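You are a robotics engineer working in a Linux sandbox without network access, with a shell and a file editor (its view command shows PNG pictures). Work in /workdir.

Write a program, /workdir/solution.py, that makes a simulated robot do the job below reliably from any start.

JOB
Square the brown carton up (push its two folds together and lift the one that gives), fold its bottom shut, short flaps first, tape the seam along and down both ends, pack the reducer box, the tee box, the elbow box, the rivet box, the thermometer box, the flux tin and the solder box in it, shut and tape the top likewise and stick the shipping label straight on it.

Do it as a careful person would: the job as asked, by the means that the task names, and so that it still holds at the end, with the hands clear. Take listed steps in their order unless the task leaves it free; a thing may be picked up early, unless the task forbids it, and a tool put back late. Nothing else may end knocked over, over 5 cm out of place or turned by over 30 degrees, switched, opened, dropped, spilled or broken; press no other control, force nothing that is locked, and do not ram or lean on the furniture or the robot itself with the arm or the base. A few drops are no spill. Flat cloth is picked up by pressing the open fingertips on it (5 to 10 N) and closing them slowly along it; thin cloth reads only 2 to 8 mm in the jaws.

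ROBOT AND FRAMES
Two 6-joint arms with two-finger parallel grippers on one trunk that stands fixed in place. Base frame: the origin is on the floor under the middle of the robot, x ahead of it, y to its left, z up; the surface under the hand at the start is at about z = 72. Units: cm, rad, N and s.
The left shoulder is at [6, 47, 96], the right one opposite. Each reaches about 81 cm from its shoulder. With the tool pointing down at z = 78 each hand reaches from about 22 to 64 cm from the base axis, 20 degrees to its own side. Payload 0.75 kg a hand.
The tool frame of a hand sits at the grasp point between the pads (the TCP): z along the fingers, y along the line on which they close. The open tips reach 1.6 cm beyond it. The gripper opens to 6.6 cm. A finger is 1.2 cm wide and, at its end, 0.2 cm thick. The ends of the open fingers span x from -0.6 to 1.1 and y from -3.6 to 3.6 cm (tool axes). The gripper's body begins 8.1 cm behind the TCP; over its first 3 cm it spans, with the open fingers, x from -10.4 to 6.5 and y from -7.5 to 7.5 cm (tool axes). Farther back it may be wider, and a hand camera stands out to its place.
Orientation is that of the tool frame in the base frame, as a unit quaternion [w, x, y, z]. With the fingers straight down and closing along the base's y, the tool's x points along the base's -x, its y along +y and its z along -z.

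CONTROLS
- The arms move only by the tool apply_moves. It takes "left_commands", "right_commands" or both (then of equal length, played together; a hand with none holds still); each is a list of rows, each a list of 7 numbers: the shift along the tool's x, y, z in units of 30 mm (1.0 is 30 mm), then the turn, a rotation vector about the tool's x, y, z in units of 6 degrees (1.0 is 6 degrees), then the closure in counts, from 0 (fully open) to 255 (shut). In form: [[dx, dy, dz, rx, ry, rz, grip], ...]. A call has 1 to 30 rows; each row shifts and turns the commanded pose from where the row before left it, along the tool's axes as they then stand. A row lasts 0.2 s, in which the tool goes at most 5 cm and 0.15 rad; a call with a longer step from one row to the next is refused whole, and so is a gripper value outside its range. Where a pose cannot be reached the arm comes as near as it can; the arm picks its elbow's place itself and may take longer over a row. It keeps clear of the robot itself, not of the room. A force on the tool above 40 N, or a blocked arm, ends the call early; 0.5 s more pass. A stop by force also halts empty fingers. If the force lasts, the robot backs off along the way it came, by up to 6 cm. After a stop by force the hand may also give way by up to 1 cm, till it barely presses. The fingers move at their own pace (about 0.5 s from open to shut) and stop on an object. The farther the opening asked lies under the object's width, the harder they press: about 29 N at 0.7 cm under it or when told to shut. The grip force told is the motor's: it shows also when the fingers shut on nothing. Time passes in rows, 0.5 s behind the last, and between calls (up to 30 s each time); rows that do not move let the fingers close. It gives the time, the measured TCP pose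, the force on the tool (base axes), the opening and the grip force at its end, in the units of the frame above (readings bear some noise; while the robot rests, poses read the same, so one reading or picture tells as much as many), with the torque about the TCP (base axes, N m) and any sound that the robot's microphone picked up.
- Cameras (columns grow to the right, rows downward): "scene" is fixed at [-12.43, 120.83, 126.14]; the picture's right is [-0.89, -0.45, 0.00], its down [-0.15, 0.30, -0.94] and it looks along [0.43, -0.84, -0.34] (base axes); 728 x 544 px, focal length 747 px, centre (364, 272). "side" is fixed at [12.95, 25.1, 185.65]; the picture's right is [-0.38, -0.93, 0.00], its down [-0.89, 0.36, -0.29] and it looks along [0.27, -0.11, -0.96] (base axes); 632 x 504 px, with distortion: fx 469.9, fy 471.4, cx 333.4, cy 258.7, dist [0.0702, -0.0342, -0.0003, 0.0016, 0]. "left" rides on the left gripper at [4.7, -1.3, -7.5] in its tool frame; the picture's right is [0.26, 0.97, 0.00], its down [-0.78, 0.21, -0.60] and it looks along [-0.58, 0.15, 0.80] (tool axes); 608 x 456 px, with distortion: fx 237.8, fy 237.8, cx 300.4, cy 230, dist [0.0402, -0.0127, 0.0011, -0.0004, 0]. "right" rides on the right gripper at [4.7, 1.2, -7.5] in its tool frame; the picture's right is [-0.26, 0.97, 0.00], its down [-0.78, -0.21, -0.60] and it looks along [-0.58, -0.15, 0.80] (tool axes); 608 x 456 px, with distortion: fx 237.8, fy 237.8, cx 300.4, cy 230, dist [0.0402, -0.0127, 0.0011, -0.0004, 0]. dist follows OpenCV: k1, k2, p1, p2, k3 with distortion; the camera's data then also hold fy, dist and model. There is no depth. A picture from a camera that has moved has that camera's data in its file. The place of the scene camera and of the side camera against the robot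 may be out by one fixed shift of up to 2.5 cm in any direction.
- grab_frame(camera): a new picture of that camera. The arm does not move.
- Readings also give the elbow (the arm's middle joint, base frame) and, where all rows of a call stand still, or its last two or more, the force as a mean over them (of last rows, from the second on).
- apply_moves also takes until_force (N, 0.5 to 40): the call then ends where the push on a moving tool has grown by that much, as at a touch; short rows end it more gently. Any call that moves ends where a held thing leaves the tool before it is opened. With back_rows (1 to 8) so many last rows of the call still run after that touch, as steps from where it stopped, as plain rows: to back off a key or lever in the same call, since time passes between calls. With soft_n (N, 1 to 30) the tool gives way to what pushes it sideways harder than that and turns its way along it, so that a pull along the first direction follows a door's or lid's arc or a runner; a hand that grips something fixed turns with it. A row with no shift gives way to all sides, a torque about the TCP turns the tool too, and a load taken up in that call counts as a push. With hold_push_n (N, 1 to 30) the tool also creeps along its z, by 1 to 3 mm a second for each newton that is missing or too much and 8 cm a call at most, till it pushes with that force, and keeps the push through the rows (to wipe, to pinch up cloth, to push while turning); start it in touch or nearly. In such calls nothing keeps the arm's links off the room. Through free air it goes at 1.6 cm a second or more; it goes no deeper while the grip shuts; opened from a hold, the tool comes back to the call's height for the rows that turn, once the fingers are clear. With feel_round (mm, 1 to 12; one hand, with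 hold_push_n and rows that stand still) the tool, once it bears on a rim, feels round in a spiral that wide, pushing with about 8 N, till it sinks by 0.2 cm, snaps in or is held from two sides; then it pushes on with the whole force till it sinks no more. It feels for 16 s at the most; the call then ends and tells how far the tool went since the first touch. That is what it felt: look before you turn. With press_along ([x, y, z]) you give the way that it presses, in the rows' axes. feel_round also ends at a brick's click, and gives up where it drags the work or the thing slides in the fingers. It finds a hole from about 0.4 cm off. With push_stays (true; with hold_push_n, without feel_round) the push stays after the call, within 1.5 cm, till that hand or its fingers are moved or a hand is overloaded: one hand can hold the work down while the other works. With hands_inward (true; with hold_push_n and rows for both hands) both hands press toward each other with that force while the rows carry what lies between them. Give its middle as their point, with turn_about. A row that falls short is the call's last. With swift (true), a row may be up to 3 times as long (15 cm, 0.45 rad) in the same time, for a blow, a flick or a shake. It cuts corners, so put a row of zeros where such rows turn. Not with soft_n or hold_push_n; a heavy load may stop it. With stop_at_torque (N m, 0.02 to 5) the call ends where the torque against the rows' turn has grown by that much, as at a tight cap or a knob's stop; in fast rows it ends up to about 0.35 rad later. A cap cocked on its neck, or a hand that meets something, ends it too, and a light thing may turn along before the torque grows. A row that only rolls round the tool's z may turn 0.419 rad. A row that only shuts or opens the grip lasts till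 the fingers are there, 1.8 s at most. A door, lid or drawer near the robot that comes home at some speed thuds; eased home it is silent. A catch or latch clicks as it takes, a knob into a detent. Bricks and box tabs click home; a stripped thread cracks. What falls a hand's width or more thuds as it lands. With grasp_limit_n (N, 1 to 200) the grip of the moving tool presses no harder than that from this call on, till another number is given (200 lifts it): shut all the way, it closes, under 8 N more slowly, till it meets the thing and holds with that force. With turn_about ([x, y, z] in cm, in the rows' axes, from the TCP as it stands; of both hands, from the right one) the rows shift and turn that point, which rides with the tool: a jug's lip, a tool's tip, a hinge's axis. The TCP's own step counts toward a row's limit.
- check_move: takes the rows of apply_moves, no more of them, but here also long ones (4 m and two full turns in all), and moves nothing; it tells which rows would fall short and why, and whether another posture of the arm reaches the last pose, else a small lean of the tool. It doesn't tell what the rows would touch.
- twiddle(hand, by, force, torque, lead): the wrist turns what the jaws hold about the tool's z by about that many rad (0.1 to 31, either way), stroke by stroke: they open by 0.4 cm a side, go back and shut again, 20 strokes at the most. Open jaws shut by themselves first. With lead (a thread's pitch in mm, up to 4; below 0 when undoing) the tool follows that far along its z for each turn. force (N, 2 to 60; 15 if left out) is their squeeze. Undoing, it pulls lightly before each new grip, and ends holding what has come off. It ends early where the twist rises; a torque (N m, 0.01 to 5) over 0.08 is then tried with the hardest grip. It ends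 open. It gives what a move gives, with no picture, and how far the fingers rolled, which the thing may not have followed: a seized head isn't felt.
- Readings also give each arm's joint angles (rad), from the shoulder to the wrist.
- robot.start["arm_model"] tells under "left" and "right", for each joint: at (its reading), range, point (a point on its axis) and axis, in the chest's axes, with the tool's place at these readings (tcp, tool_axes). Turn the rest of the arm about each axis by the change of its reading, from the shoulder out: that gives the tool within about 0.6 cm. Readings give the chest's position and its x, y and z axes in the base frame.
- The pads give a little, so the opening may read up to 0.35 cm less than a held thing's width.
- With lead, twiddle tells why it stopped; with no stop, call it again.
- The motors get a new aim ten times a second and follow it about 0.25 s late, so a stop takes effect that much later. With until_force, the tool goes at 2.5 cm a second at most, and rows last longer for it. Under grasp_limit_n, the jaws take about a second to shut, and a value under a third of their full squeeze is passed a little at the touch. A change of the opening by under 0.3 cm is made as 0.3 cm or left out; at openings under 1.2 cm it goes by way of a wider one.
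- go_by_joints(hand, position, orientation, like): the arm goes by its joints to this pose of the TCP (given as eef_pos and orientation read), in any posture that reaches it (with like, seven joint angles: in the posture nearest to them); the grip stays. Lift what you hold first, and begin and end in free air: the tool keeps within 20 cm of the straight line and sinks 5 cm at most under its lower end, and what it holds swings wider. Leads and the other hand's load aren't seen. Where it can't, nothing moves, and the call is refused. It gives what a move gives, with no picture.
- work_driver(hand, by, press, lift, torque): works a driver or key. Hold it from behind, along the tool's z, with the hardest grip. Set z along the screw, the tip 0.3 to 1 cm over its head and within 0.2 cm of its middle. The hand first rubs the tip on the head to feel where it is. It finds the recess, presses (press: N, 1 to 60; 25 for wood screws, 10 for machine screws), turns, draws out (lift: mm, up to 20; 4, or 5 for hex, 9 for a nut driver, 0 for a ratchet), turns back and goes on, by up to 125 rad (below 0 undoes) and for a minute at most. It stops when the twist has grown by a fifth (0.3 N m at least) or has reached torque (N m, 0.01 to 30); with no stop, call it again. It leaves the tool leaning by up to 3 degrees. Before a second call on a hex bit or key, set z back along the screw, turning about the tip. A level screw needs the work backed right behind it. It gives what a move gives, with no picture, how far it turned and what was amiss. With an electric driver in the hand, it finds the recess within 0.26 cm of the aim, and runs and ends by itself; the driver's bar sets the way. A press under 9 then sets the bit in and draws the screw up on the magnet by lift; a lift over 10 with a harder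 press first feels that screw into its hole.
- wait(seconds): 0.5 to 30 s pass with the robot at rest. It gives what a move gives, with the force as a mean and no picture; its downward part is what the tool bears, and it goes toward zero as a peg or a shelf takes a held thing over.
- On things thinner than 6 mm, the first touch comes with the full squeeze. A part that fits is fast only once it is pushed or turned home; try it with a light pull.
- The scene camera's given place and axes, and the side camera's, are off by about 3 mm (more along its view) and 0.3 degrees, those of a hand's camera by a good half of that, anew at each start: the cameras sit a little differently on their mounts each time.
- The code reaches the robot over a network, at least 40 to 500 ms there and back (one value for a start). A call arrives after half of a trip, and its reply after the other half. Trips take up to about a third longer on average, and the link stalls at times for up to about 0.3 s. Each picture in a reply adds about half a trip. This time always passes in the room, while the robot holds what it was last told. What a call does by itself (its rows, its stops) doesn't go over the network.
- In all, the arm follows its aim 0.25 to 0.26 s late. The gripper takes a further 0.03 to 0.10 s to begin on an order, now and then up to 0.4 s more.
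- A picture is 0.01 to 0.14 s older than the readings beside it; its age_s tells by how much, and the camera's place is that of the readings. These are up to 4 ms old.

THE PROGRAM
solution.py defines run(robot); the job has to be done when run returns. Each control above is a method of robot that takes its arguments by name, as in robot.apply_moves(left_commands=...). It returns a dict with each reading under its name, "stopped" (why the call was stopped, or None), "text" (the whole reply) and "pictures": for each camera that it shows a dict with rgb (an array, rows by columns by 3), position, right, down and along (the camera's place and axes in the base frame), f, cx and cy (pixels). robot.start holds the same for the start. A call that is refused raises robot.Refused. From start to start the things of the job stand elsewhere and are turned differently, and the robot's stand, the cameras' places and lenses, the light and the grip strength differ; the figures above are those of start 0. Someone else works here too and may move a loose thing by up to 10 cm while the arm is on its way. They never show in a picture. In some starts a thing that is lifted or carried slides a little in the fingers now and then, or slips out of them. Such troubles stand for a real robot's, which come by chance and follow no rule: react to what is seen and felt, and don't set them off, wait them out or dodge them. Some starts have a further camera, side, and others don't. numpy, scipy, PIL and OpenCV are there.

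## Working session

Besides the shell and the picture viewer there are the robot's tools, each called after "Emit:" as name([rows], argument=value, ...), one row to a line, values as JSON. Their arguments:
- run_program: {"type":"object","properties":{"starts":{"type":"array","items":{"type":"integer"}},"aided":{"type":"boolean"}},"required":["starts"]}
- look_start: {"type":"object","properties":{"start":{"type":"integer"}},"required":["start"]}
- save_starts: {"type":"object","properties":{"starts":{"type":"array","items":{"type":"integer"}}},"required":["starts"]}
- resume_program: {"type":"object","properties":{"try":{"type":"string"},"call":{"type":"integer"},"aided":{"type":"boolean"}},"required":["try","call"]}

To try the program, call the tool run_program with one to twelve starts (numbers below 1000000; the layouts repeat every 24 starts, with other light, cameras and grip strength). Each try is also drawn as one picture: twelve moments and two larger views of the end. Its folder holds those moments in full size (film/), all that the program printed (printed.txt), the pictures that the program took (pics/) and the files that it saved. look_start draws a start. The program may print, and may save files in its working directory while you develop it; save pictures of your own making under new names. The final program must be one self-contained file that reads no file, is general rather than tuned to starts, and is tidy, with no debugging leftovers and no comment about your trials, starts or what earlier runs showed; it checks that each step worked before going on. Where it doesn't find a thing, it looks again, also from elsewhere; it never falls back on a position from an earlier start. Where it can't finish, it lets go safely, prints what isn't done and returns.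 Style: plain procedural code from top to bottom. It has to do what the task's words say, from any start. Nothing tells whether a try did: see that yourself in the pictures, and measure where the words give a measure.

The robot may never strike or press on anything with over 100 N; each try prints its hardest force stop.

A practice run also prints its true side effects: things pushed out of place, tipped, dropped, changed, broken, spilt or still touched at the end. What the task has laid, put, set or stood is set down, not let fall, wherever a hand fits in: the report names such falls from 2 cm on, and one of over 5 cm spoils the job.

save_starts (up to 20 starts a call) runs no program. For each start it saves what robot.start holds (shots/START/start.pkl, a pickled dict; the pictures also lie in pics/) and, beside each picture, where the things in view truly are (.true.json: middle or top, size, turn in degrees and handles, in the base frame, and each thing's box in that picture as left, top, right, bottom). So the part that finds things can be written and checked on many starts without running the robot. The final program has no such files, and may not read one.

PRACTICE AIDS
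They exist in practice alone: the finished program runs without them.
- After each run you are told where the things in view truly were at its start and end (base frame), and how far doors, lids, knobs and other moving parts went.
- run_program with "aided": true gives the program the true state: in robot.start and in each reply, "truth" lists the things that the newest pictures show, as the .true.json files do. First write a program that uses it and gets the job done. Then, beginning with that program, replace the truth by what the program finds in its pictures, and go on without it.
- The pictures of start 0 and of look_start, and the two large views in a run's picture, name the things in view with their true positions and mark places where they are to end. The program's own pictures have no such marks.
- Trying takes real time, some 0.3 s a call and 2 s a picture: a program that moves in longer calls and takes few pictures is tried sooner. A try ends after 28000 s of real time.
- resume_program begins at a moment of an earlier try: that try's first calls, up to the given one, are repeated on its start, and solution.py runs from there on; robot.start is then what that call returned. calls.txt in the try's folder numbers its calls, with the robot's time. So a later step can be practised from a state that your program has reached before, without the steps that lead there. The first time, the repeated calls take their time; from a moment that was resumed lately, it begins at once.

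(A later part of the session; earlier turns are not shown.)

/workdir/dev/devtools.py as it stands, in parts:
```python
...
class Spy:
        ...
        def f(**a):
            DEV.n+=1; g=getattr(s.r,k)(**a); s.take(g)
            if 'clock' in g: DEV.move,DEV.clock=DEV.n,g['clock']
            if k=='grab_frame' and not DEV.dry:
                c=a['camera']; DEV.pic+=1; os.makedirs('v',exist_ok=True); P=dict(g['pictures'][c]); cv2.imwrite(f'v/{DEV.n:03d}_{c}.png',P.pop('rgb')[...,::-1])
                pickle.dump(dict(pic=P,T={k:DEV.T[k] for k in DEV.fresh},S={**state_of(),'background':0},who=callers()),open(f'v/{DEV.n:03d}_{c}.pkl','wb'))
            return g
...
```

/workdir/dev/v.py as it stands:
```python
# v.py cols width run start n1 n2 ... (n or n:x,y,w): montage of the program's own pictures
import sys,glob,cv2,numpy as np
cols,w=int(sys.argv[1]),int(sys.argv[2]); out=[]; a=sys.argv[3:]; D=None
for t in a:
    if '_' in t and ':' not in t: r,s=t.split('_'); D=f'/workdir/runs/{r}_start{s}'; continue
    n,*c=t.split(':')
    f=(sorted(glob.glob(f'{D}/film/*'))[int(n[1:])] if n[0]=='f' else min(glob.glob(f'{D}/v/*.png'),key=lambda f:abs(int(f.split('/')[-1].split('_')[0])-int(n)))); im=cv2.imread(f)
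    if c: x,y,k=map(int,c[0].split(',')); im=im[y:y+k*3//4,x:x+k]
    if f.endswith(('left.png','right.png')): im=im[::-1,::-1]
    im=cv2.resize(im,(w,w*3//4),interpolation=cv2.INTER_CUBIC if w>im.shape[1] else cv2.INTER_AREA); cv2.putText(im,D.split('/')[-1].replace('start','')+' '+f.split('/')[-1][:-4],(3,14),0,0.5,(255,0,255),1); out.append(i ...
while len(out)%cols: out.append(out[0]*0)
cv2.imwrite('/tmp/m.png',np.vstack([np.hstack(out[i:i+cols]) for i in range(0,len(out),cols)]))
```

```bash
cd /workdir && awk '/CHECKPOINT 5 /,/CHECKPOINT 6/' runs/096_start80/log.txt | cut -c1-150 | awk '/^\[154 /{p=1} p' | grep -v "^\[[0-9]* [0-9]*\] \(run_tape\|start_tape\|roll_on_top\)" | head -72; grep -n "TAPE\|TROUBLE" runs/096_start80/log.txt runs/096_start74/log.txt runs/096_start62/log.txt | cut -c1-200; python3 - <<'E'
import glob,pickle
for s in (59,74,80):
    print(s,[(f.split('/')[-1][:-4],pickle.load(open(f,'rb'))['who'][:13]) for f in sorted(glob.glob(f'/workdir/runs/096_start{s}/v/*.pkl')) if 128<int(f.split('/')[-1][:3])<(410 if s==59 else 215)])
E
```

```text
[154 311] roll_on_wall:1992 r p[13 17.1 100.9] d[-0.1 -0 -0.1] a1 F[-0 1 -1] o2.18 tz36
roller [15.5 -1 24 ] [15.9 -0.6 -0.2] lead [-0 0 0.4] twist -0.0 wall 0.1
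[155 313] roll_on_wall:1997 r p[14.8 15.9 99.2] d[-0.2 0.1 -1.2] a1 F[-3 10 -8] o2.18 tz58
roller [13.5 -1 24 -2 ] [13.8 -0.4 -1.9] lead [-0 -0 1.1] twist 0.0 wall 2.1
[156 314] roll_on_wall:1997 r p[15.4 15.9 99.9] d[0.4 0 -1.2] a2 F[-3 5 -10] o2.18 tz69
roller [13.5 -1 24 -4.5] [13.4 -0.6 -1.5] lead [-0 0 1.5] twist 0.0 wall 3.0
[157 315] roll_on_wall:1997 r p[15.8 15.8 100.3] d[0.8 -0 -1.2] a3 F[-5 4 -9] o2.22 tz86 heard: rip
roller [13.5 -1 24 -6.7] [13.8 -0.5 -2.1] lead [-0 0 1.8] twist 3.0 wall 4.2
[158 316] roll_on_wall:1997 r p[15.9 15.8 100.6] d[0.9 -0 -1.2] a3 F[-4 5 -9] o2.34 tz96
roller [13.5 -1 24 -7.7] [13.8 -0.5 -2 ] lead [-0 0.1 1.9] twist 7.8 wall 5.0
[159 317] roll_on_wall:1997 r p[16 15.8 100.8] d[1 -0 -1.2] a4 F[-6 9 -10] o2.50 tz123 heard: rip
roller [13.5 -1 24 -7.9] [13.9 -0.6 -2 ] lead [-0 0.1 2.2] twist 13.0 wall 7.1
[160 318] roll_on_wall:1997 r p[15.3 15.8 101.1] d[0.3 0 -1.3] a5 F[-5 6 -9] o2.54 tz115
roller [13.5 -1 24 -6 ] [13.7 -0.3 -0.8] lead [-0 -0.1 2.4] twist 14.2 wall 7.0
[161 320] roll_on_wall:1997 r p[15.4 15.9 101.8] d[0.3 -0.1 0.3] a1 F[-4 -3 -1] o2.54 tz53 heard: rip
roller [13.5 -2.1 24 -4.3] [13.2 -0.7 0.5] lead [-0 0.1 1.2] twist 14.2 wall 1.6
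[162 321] roll_on_wall:1997 r p[14.8 15.9 101.1] d[-0.1 0.1 0.8] a2 F[-6 6 4] o2.54 tz24
roller [13.5 -2.1 24 -6.8] [13.4 -0.8 0.3] lead [-0 0.3 0 ] twist 14.2 wall -1.1
[163 323] roll_on_wall:1997 r p[14.4 15.7 99.9] d[-0.5 0.1 0.8] a2 F[-8 7 4] o2.42 tz27
roller [13.5 -2.1 24 -9.3] [13 -0.4 0.3] lead [-0 0.3 -1 ] twist 10.5 wall -1.1
[164 324] roll_on_wall:1997 r p[14.4 15.7 98.7] d[-0.5 0.1 0.7] a4 F[-10 7 4] o2.18 tz15
roller [13.5 -2.1 24 -11.8] [12.1 -0.4 1.1] lead [-0 0.2 -1.6] twist 0.0 wall -3.0
[165 326] roll_on_wall:1997 r p[14.6 15.9 98.8] d[-0.2 0.2 1.6] a10 F[-12 3 10] o2.30 tz-82
roller [13.5 -2.1 24 -14.3] [14.4 -0.9 -3 ] lead [-0 0.5 -2.8] twist 6.2 wall -10.1
[166 328] roll_on_wall:1997 r p[24 13.1 96.1] d[9.2 -2.3 -0.1] a12 F[0 1 2] o2.22 tz-58
roller [13.5 -2.1 24 -16.8] [2.4 -0.1 -0.7] lead [-0 0.3 -2.2] twist 3.0 wall -14.9
TROUBLE tape the bottom seam the roller finds no hold on the end wall
[169 331] stand_back:2362 r p[14.9 15.2 95.1] d[0.1 -0.3 -1.1] a1 F[0 -2 -1] o2.18 tz24
[170 333] put_gun_back:1952 r p[12.7 16.8 101.3] d[0.1 0 -2.2] a2 F[-0 3 -9] o2.18 tz25
[171 338] put_gun_back:1954 r p[43.2 -19.3 111.9] d[0.1 -0.2 -0 ] a1 F[-5 -2 -5] o2.18 tz13 heard: snap
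[172] GRIP seen centre [2.5 -1.8 -0.9] x [9.4 0.9 -1.6 0.6] seat [5.7 0 -2.2 0 ]
[173 342] put_gun_back:1956 r p[49.3 -29.4 89.8] d[0.2 -0.2 0.1] a2 F[-5 1 -1] o2.18 tz30
[174 346] put_gun_back:1958 r p[43.6 -37.3 76.2] d[-0.1 -0 -0.3] a0 F[6 0 -5] o2.18 tz-6
[175 348] put_gun_back:1960 r p[43.6 -37.3 76.2] d[-0.1 -0.1 -0.2] a0 F[0 1 -3] o4.49 tz5
[176 349] put_gun_back:1962 r p[45.3 -39.4 87.9] d[0 -0 -0.2] a0 F[1 -0 -2] o4.49
[177 350] stand_back:2367 r p[45.4 -39.4 88 ] d[0.1 -0 -0.1] a0 F[1 0 -4] o4.49
[178 352] stand_back:2369 r p[46.3 -40.7 97.7] d[-0 -0 -0.3] a0 F[2 -0 -3] o4.49
[179 357] park:1156 r p[30.2 -42.1 102.9] d[0.2 -0.1 -0.1] a0 F[1 -0 -0] o4.49
[180 358] park:1156 r p[30.1 -42 103.2] d[0.1 -0 0.2] a0 F[0 1 -2] o4.49
[181 360] stand_back:2367 l p[45.8 5.6 92.5] d[0.9 0.4 0.6] a1 F[-2 3 6] o2.96
[182 362] stand_back:2369 l p[45.2 8.7 100.7] d[0.1 0 -0.2] a0 F[-0 -1 -4] o3.00
[183 365] park:1156 l p[30.1 41.9 103.2] d[0.1 -0.1 0.2] a0 F[3 -1 1] o3.00
[184 368] seam_is_taped:2074 r p[54 -17.2 92.2] d[-0.1 -0.1 -0.4] a1 F[-10 -4 -3] o6.59
[185 370] seam_is_taped:2075 l p[24.2 18.4 94.7] d[-0.1 0.2 0.1] a1 F[-0 -0 3] o6.59
[186] SEEN seam_is_taped:2076 [40.8 0.6 157.2] [88 88 48 50] 0.78 moved [1.5 0 9.4]
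TAPE [[61 69 68 66 98 96 46] [63 51 49 50 14 14 18]]
TROUBLE tape the bottom seam the tape gun is not to be seen
[192 384] stand_back:2367 r p[54.2 -17 92.4] d[0.1 0.1 -0.2] a0 F[4 3 3] o6.59
STRETCH stand_back:2369 right 0.22
[193 386] stand_back:2369 r p[54.5 -19.5 100 ] d[0.1 0 -1.8] a2 F[5 2 -1] o6.59
[194 389] park:1156 r p[30 -41.9 103.2] d[-0 0.1 0.2] a0 F[3 0 3] o6.59
[195 391] stand_back:2367 l p[24.2 18.3 94.4] d[-0.2 0.1 -0.2] a1 F[-2 2 1] o6.59
[196 392] stand_back:2369 l p[23.5 20.4 104.1] d[0.1 -0 -0.1] a0 F[0 -1 -3] o6.59
[197 395] park:1156 l p[30.1 42.1 103 ] d[0.1 0.1 0 ] a1 F[5 -2 1] o6.59
MARGIN right 0.03 [0.4 1.1 0.2 0.4 1.8 -1.6] [0.4 1.1 0.2 0.4 1.8 -1.6] [0.4 1.1 0.2 0.4 1.8 -1.6]
STRETCH seam_is_taped:2074 right 0.22
[198 399] seam_is_taped:2074 r p[55.5 -16 91.3] d[0.1 -0.2 -0.5] a0 F[-1 -1 -0] o6.59
[199 401] seam_is_taped:2075 l p[23.2 15.6 94.4] d[-0 0.1 -0.2] a1 F[-0 1 1] o6.59
[200] SEEN seam_is_taped:2076 [40.6 0.6 157.6] [88 88 46 50] 0.77 moved [-0.1 0 0.4]
TAPE [[59 66 69 66 95 96 33] [64 52 47 49 22 21 21]]
CHECKPOINT 6 turn the carton over call 199 cpu 42
runs/096_start80/log.txt:241:TROUBLE tape the bottom seam the roller finds no hold on the end wall
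runs/096_start80/log.txt:260:TAPE [[61 69 68 66 98 96 46] [63 51 49 50 14 14 18]]
runs/096_start80/log.txt:261:TROUBLE tape the bottom seam the tape gun is not to be seen
runs/096_start80/log.txt:274:TAPE [[59 66 69 66 95 96 33] [64 52 47 49 22 21 21]]
runs/096_start80/log.txt:596:TAPE [[61 70 68 66 86 83 82] [79 74 60 57 55 55 56]]
runs/096_start74/log.txt:216:TROUBLE tape the bottom seam the tape does not take on the end wall
runs/096_start74/log.txt:235:TAPE [[-19 -25 -27 -26 -0 0 0] [20 5 -26 -20 -1 68 59]]
runs/096_start74/log.txt:331:TAPE [[53 63 56 56 91 89 88] [50 61 51 45 53 56 58]]
runs/096_start74/log.txt:336:TROUBLE turn the carton over stopped (right hand): the force on the tool passed its limit at 40 N (the readings are from after the stop); the commanded pose is now the mea
runs/096_start74/log.txt:450:TROUBLE pack the elbow box the fingers have missed the elbow box
runs/096_start74/log.txt:698:TAPE [[55 67 63 61 83 79 79] [71 59 49 47 59 57 54]]
runs/096_start62/log.txt:264:TAPE [[58 69 69 66 93 93 90] [70 62 56 58 44 47 49]]
runs/096_start62/log.txt:568:TAPE [[60 69 69 65 84 81 74] [77 65 54 55 52 55 55]]
59 [('129_side', 'run_tape:2057'), ('131_right', 'see_grip:1868'), ('132_left', 'see_roller_on'), ('143_side', 'carry_out:238'), ('144_scene', 'carry_out:238'), ('148_right', 'see_grip:1868'), ('162_side', 'seam_is_taped'), ('163_left', 'seam_is_taped'), ('164_right', 'seam_is_taped'), ('165_side', 'take_gun:1920'), ('168_side', 'take_gun:1928'), ('169_right', 'take_gun:1928'), ('176_side', 'run_tape:2053'), ('179_side', 'run_tape:2057'), ('181_right', 'see_grip:1868'), ('182_left', 'see_roller_on'), ('195_right', 'see_grip:1868'), ('197_left', 'see_roller_on'), ('199_left', 'see_roller_on'), ('227_right', 'see_grip:1868'), ('234_side', 'seam_is_taped'),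 ('235_left', 'seam_is_taped'), ('236_right', 'seam_is_taped'), ('237_side', 'carry_out:238'), ('238_scene', 'carry_out:238'), ('248_side', 'seam_is_taped'), ('249_left', 'seam_is_taped'), ('250_right', 'seam_is_taped'), ('251_side', 'take_gun:1920'), ('254_side', 'take_gun:1928'), ('255_right', 'take_gun:1928'), ('264_side', 'run_tape:2057'), ('266_right', 'see_grip:1868'), ('267_left', 'see_roller_on'), ('280_right', 'see_grip:1868'), ('282_left', 'see_roller_on'), ('284_left', 'see_roller_on'), ('314_right', 'see_grip:1868'), ('321_side', 'seam_is_taped'), ('322_left', 'seam_is_taped'), ('323_right', 'seam_is_taped'), ('324_side', 'carry_out:238'), ('325_scene', 'carry_out:238'), ('335_side', 'seam_is_taped'), ('336_left', 'seam_is_taped'), ('337_right', 'seam_is_taped'), ('338_side', 'take_gun:1920'), ('341_side', 'take_gun:1928'), ('342_right', 'take_gun:1928'), ('352_side', 'run_tape:2057'), ('354_right', 'see_grip:1868'), ('355_left', 'see_roller_on'), ('368_right', 'see_grip:1868'), ('370_left', 'see_roller_on'), ('372_left', 'see_roller_on'), ('400_right', 'see_grip:1868'), ('407_side', 'seam_is_taped'), ('408_left', 'seam_is_taped'), ('409_right', 'seam_is_taped')]
74 [('136_side', 'run_tape:2053'), ('139_side', 'run_tape:2057'), ('141_right', 'see_grip:1868'), ('142_left', 'see_roller_on'), ('151_side', 'carry_out:238'), ('152_scene', 'carry_out:238'), ('156_right', 'see_grip:1868'), ('170_side', 'seam_is_taped'), ('171_left', 'seam_is_taped'), ('172_right', 'seam_is_taped'), ('173_side', 'take_gun:1920'), ('176_side', 'take_gun:1928'), ('177_right', 'take_gun:1928'), ('184_side', 'run_tape:2053'), ('187_side', 'run_tape:2057'), ('189_right', 'see_grip:1868'), ('190_left', 'see_roller_on'), ('201_right', 'see_grip:1868'), ('203_left', 'see_roller_on'), ('205_left',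 'see_roller_on')]
80 [('139_right', 'see_grip:1868'), ('141_left', 'see_roller_on'), ('143_left', 'see_roller_on'), ('167_side', 'carry_out:238'), ('168_scene', 'carry_out:238'), ('172_right', 'see_grip:1868'), ('186_side', 'seam_is_taped'), ('187_left', 'seam_is_taped'), ('188_right', 'seam_is_taped'), ('189_side', 'take_gun:1920'), ('190_side', 'carry_out:238'), ('191_scene', 'carry_out:238'), ('200_side', 'seam_is_taped'), ('201_left', 'seam_is_taped'), ('202_right', 'seam_is_taped'), ('206_side', 'push_round:15'), ('210_side', 'push_round:15'), ('214_side', 'carry_round:1')]
```

```bash
cd /workdir/dev && python3 v.py 4 400 096_80 187 188 201 202 189 200 167 168 && cp /tmp/m.png /tmp/m1.png && python3 v.py 4 400 096_59 235 236 250 323 409 234 143 132 && cp /tmp/m.png /tmp/m2.png && python3 v.py 4 400 096_74 139 142 151 152 171 172 187 190 && cp /tmp/m.png /tmp/m3.png
```

```text
(no output)
```

View /tmp/m1.png

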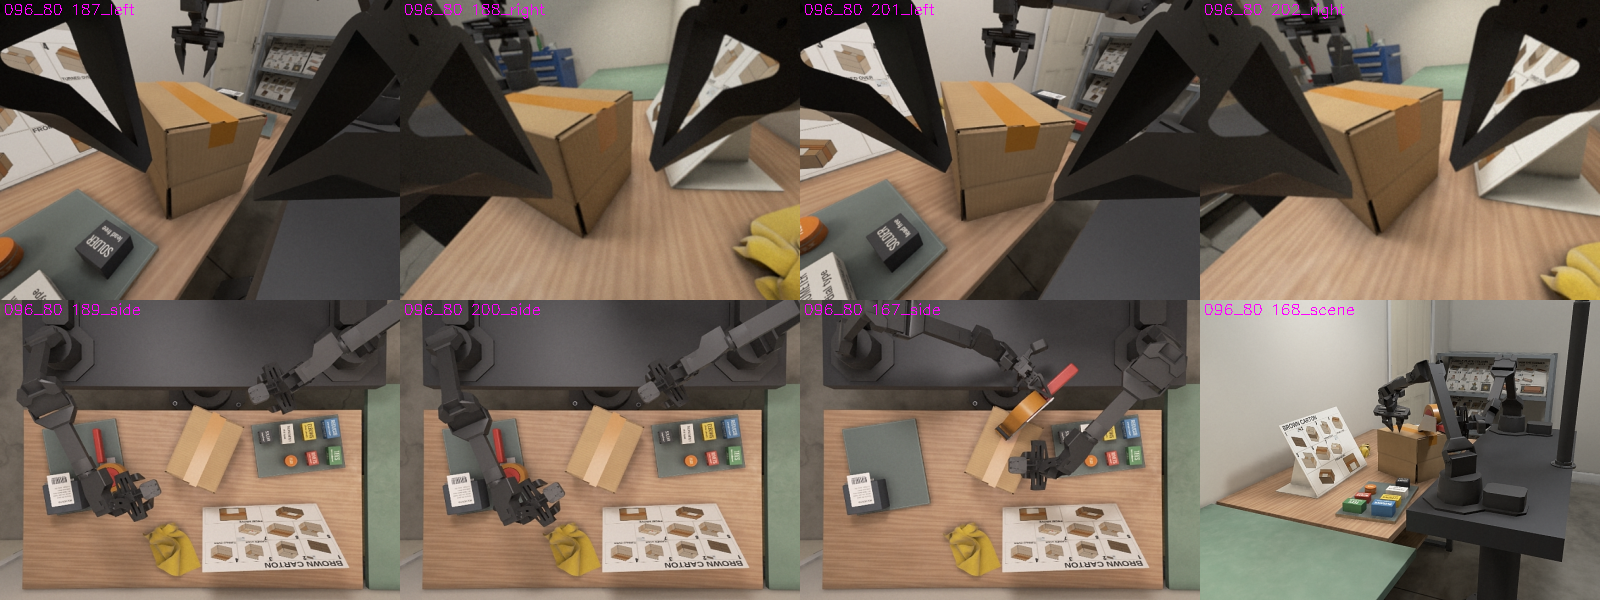

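View /tmp/m2.png

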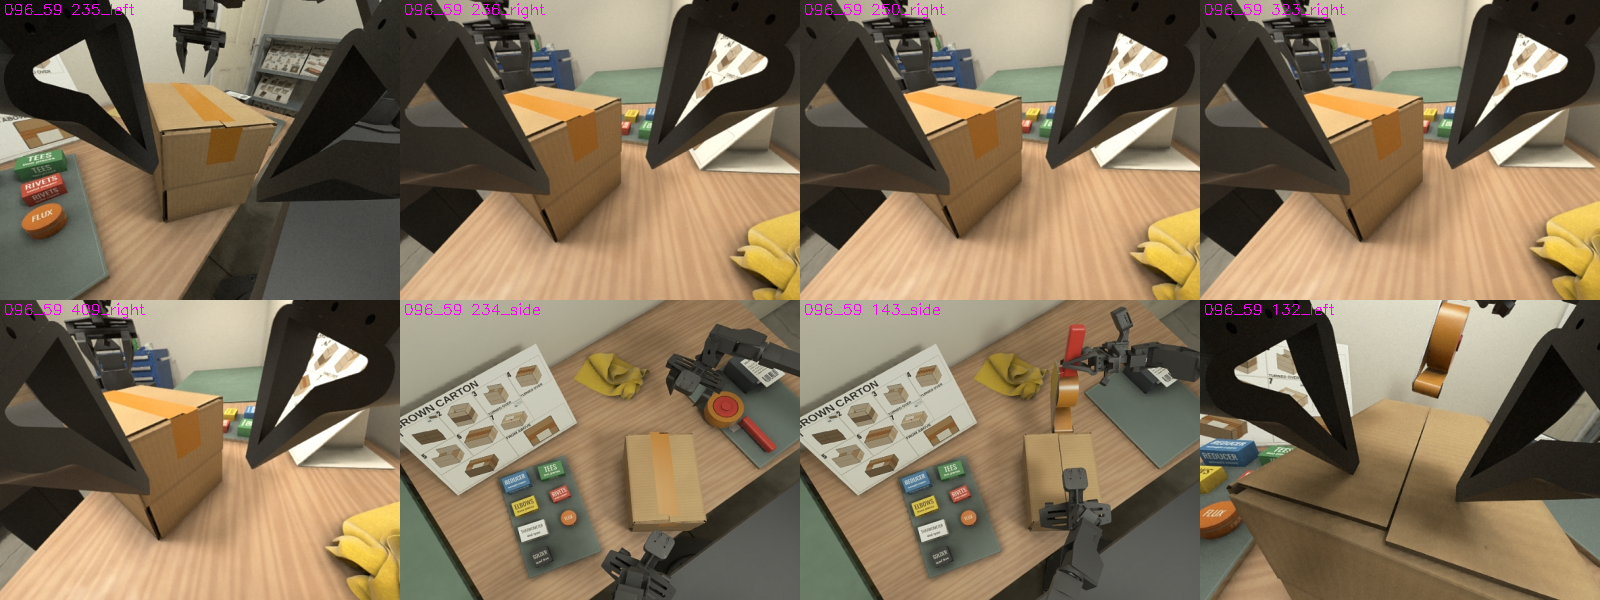

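View /tmp/m3.png

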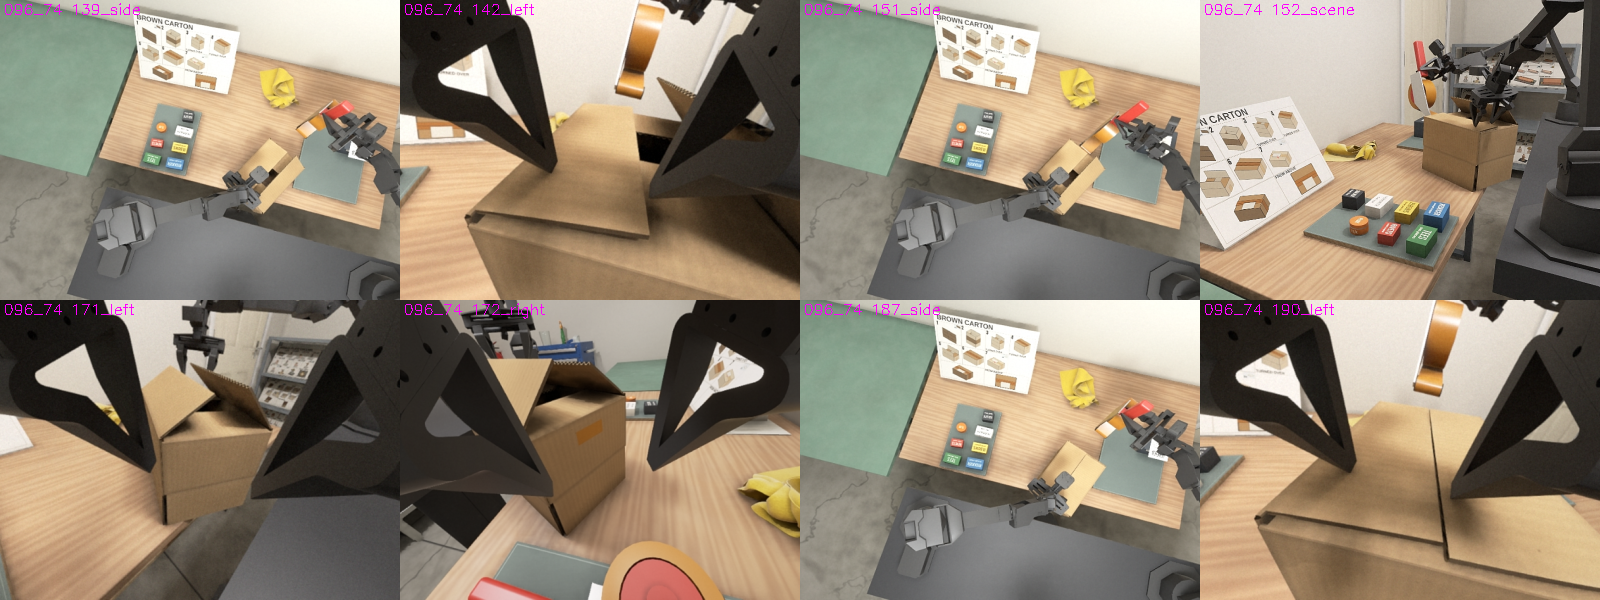

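```bash
cd /workdir && cat > /tmp/t.py <<'E'
import glob,re,numpy as np
for f in sorted(glob.glob('runs/07[89]_*/log.txt')+glob.glob('runs/08*/log.txt')+glob.glob('runs/09*/log.txt')):
    top=None; W=[]; slide=None
    for l in open(f):
        m=re.match(r'\s*roller \[(.*?)\] \[(.*?)\] lead \[(.*?)\] twist (\S+) wall (\S+)',l)
        if m:
            a,p,ld=[np.array(m[i].split(),float) for i in (1,2,3)]; w=float(m[5])
            if len(a)==5 and a[0]>9: top=p; W=[]
            elif len(a)==4 and a[0]>13 and a[2]<45: W.append((p[2],w,p[0],ld[2],a[1]))
        if 'TAPE' in l and top is not None:
            c=re.findall(r'-?\d+',l); W=np.array(W); on=W[W[:,1]>3.2] if len(W) else W
            if len(on): print(f[5:-8].ljust(12),'top x %.1f'%top[0],'wall x %.1f'%on[:,2].mean(),'d %.1f'%(on[:,2].mean()-top[0]),'first z %.1f max z %.1f min %.1f'%(on[0,0],on[:,0].max(),on[:,0].min()),'n',len(W),'lead %.1f'%W[:,3].max(),'c',c[2:7],c[9:14])
            top=None
E
python3 /tmp/t.py; cd dev; python3 v.py 3 500 096_59 235:250,100,200 322:250,100,200 408:250,100,200
```

```text
078_start11  top x 10.4 wall x 14.0 d 3.6 first z -3.0 max z -0.6 min -4.3 n 11 lead 2.3 c ['66', '65', '96', '95', '98'] ['54', '53', '52', '57', '62']
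078_start16  top x 10.7 wall x 15.1 d 4.4 first z -2.1 max z -0.9 min -4.3 n 11 lead 2.3 c ['66', '65', '93', '92', '91'] ['51', '51', '50', '58', '63']
078_start20  top x 9.9 wall x 15.0 d 5.1 first z -2.9 max z -0.7 min -4.2 n 12 lead 2.9 c ['70', '54', '99', '97', '96'] ['50', '51', '49', '60', '68']
078_start20  top x 10.2 wall x 14.6 d 4.4 first z -2.6 max z -1.1 min -3.9 n 13 lead 2.6 c ['73', '68', '90', '88', '86'] ['53', '53', '70', '67', '64']
078_start7   top x 11.0 wall x 14.5 d 3.5 first z -1.5 max z -0.9 min -3.8 n 14 lead 2.5 c ['65', '67', '96', '98', '53'] ['57', '55', '54', '60', '68']
079_start27  top x 11.2 wall x 13.7 d 2.5 first z -1.7 max z -1.2 min -3.8 n 7 lead 1.7 c ['69', '69', '108', '103', '105'] ['54', '51', '52', '59', '70']
079_start27  top x 10.8 wall x 13.6 d 2.8 first z -1.6 max z -0.9 min -4.3 n 14 lead 2.6 c ['71', '67', '100', '95', '92'] ['56', '53', '74', '68', '63']
079_start31  top x 10.8 wall x 14.8 d 4.0 first z -1.9 max z -0.6 min -4.2 n 13 lead 2.1 c ['68', '62', '98', '100', '99'] ['53', '52', '50', '53', '57']
079_start35  top x 10.7 wall x 13.5 d 2.8 first z -1.2 max z -1.2 min -4.2 n 8 lead 2.0 c ['65', '62', '96', '93', '87'] ['44', '47', '51', '54', '60']
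079_start40  top x 9.9 wall x 15.0 d 5.1 first z -2.9 max z -1.0 min -4.2 n 11 lead 2.8 c ['65', '61', '97', '96', '95'] ['53', '53', '56', '59', '68']
079_start40  top x 9.3 wall x 15.0 d 5.7 first z -3.0 max z -1.1 min -4.5 n 15 lead 2.2 c ['73', '69', '82', '78', '79'] ['54', '52', '62', '60', '58']
081_start24  top x 11.0 wall x 13.2 d 2.2 first z -1.1 max z -1.1 min -4.3 n 10 lead 1.7 c ['68', '65', '97', '95', '92'] ['54', '55', '56', '59', '63']
081_start24  top x 11.1 wall x 13.2 d 2.1 first z -1.6 max z -1.0 min -4.9 n 11 lead 2.3 c ['69', '64', '85', '81', '77'] ['55', '53', '62', '59', '58']
081_start25  top x 9.7 wall x 13.6 d 3.9 first z -1.7 max z -1.2 min -4.1 n 11 lead 2.2 c ['64', '51', '92', '92', '94'] ['57', '55', '53', '56', '59']
081_start30  top x 10.5 wall x 14.3 d 3.8 first z -1.9 max z -1.2 min -4.0 n 6 lead 2.2 c ['66', '64', '92', '90', '87'] ['51', '51', '48', '53', '56']
081_start30  top x 10.6 wall x 14.0 d 3.4 first z -1.7 max z -1.1 min -4.7 n 12 lead 2.4 c ['68', '63', '82', '77', '75'] ['50', '49', '56', '52', '51']
084_start25  top x 10.0 wall x 13.6 d 3.6 first z -1.5 max z -0.5 min -4.3 n 11 lead 1.8 c ['66', '44', '92', '90', '89'] ['50', '53', '51', '58', '63']
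084_start25  top x 9.6 wall x 13.6 d 4.0 first z -2.2 max z -1.0 min -4.6 n 11 lead 2.6 c ['67', '66', '79', '75', '73'] ['58', '55', '68', '63', '58']
084_start28  top x 12.2 wall x 14.3 d 2.1 first z -1.9 max z -0.6 min -4.1 n 13 lead 2.4 c ['70', '70', '94', '98', '97'] ['58', '56', '65', '69', '70']
084_start28  top x 10.4 wall x 13.9 d 3.5 first z -2.2 max z -0.9 min -4.7 n 11 lead 2.4 c ['71', '69', '86', '84', '81'] ['55', '54', '63', '57', '55']
084_start33  top x 10.8 wall x 14.0 d 3.2 first z -1.7 max z -0.6 min -4.2 n 13 lead 2.6 c ['68', '64', '98', '94', '93'] ['51', '51', '50', '55', '60']
084_start33  top x 10.6 wall x 14.6 d 4.0 first z -2.5 max z -0.9 min -3.8 n 12 lead 2.7 c ['70', '65', '85', '81', '79'] ['51', '51', '56', '55', '53']
084_start34  top x 11.3 wall x 14.2 d 2.9 first z -1.6 max z -1.0 min -4.6 n 11 lead 1.7 c ['67', '64', '95', '90', '86'] ['49', '49', '49', '54', '60']
084_start34  top x 10.7 wall x 13.9 d 3.2 first z -1.6 max z -0.6 min -4.6 n 11 lead 2.0 c ['70', '66', '80', '76', '74'] ['52', '52', '58', '55', '55']
087_start36  top x 10.3 wall x 14.0 d 3.7 first z -1.5 max z -0.7 min -4.6 n 11 lead 2.2 c ['69', '66', '94', '94', '94'] ['53', '53', '54', '61', '65']
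087_start36  top x 10.4 wall x 13.9 d 3.5 first z -1.6 max z -1.2 min -4.6 n 11 lead 2.1 c ['70', '66', '85', '80', '79'] ['53', '55', '56', '55', '52']
087_start37  top x 10.5 wall x 14.6 d 4.1 first z -1.7 max z -0.6 min -4.4 n 12 lead 2.6 c ['72', '70', '101', '101', '99'] ['52', '52', '55', '62', '65']
087_start37  top x 10.0 wall x 14.5 d 4.5 first z -1.8 max z -1.0 min -4.4 n 10 lead 2.3 c ['71', '70', '88', '85', '84'] ['53', '51', '59', '59', '58']
087_start38  top x 10.6 wall x 13.9 d 3.3 first z -1.5 max z -0.1 min -4.5 n 14 lead 1.5 c ['65', '63', '96', '96', '95'] ['50', '52', '39', '42', '48']
087_start41  top x 10.0 wall x 14.6 d 4.6 first z -2.0 max z -1.0 min -4.3 n 12 lead 2.3 c ['71', '10', '91', '91', '90'] ['56', '54', '49', '59', '65']
087_start41  top x 10.0 wall x 14.7 d 4.7 first z -2.2 max z -0.9 min -4.3 n 11 lead 2.2 c ['69', '68', '96', '94', '88'] ['53', '54', '49', '54', '58']
087_start41  top x 10.1 wall x 14.4 d 4.3 first z -2.1 max z -1.6 min -4.5 n 9 lead 1.8 c ['71', '67', '82', '77', '76'] ['59', '56', '62', '58', '57']
092_start42  top x 10.8 wall x 13.3 d 2.5 first z -1.4 max z -1.1 min -4.5 n 14 lead 2.2 c ['61', '58', '91', '90', '86'] ['46', '46', '49', '55', '61']
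092_start42  top x 10.6 wall x 13.1 d 2.5 first z -1.3 max z -1.3 min -4.2 n 7 lead 2.3 c ['67', '62', '82', '80', '77'] ['46', '46', '54', '54', '54']
092_start43  top x 10.5 wall x 12.5 d 2.0 first z -1.2 max z -0.7 min -4.3 n 15 lead 2.1 c ['69', '66', '99', '96', '93'] ['51', '51', '56', '60', '63']
092_start43  top x 10.4 wall x 12.9 d 2.5 first z -1.3 max z -0.5 min -4.6 n 13 lead 2.7 c ['71', '66', '87', '85', '80'] ['53', '52', '63', '58', '54']
092_start45  top x 10.6 wall x 13.9 d 3.3 first z -1.9 max z -1.0 min -4.4 n 12 lead 2.1 c ['66', '65', '93', '95', '91'] ['50', '51', '51', '54', '63']
092_start45  top x 10.6 wall x 14.2 d 3.6 first z -1.9 max z -1.1 min -3.9 n 13 lead 2.5 c ['69', '64', '84', '80', '77'] ['42', '40', '55', '53', '52']
092_start46  top x 10.5 wall x 14.5 d 4.0 first z -1.8 max z -0.5 min -4.4 n 11 lead 2.6 c ['52', '51', '97', '95', '91'] ['39', '42', '54', '57', '60']
092_start46  top x 10.4 wall x 14.6 d 4.2 first z -1.9 max z -1.1 min -4.5 n 12 lead 2.6 c ['59', '54', '83', '81', '76'] ['44', '45', '53', '54', '54']
094_start42  top x 10.5 wall x 13.2 d 2.7 first z -1.4 max z -1.4 min -4.1 n 8 lead 2.0 c ['61', '60', '90', '89', '87'] ['45', '45', '48', '54', '61']
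094_start42  top x 10.8 wall x 13.2 d 2.4 first z -1.2 max z -1.2 min -4.4 n 11 lead 2.3 c ['66', '61', '81', '78', '75'] ['48', '47', '55', '54', '55']
096_start59  top x 9.8 wall x 14.5 d 4.7 first z -3.1 max z -0.9 min -4.3 n 11 lead 2.7 c ['67', '11', '100', '94', '96'] ['51', '52', '56', '60', '61']
096_start59  top x 9.8 wall x 14.4 d 4.6 first z -3.1 max z -0.5 min -4.1 n 13 lead 2.5 c ['71', '16', '100', '95', '93'] ['50', '51', '50', '57', '58']
096_start59  top x 10.3 wall x 14.4 d 4.1 first z -3.3 max z -0.7 min -4.5 n 11 lead 2.4 c ['67', '66', '93', '95', '94'] ['48', '47', '51', '57', '62']
096_start59  top x 10.3 wall x 15.1 d 4.8 first z -3.5 max z -0.8 min -4.0 n 11 lead 3.2 c ['69', '66', '85', '86', '82'] ['48', '48', '57', '57', '55']
096_start62  top x 10.7 wall x 14.2 d 3.5 first z -1.5 max z -1.0 min -4.3 n 12 lead 2.0 c ['69', '66', '93', '93', '90'] ['56', '58', '44', '47', '49']
096_start62  top x 10.7 wall x 14.3 d 3.6 first z -1.9 max z -0.9 min -5.0 n 11 lead 2.4 c ['69', '65', '84', '81', '74'] ['54', '55', '52', '55', '55']
096_start74  top x 11.0 wall x 13.8 d 2.8 first z -1.5 max z -1.3 min -3.8 n 7 lead 1.6 c ['56', '56', '91', '89', '88'] ['51', '45', '53', '56', '58']
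096_start74  top x 10.4 wall x 13.3 d 2.9 first z -1.1 max z -1.1 min -4.4 n 7 lead 1.7 c ['63', '61', '83', '79', '79'] ['49', '47', '59', '57', '54']
096_start80  top x 10.6 wall x 13.8 d 3.2 first z -2.1 max z -0.8 min -2.1 n 12 lead 2.4 c ['68', '66', '98', '96', '46'] ['49', '50', '14', '14', '18']
096_start80  top x 10.2 wall x 13.7 d 3.5 first z -1.3 max z -1.3 min -4.5 n 11 lead 1.9 c ['68', '66', '86', '83', '82'] ['60', '57', '55', '55', '56']
```

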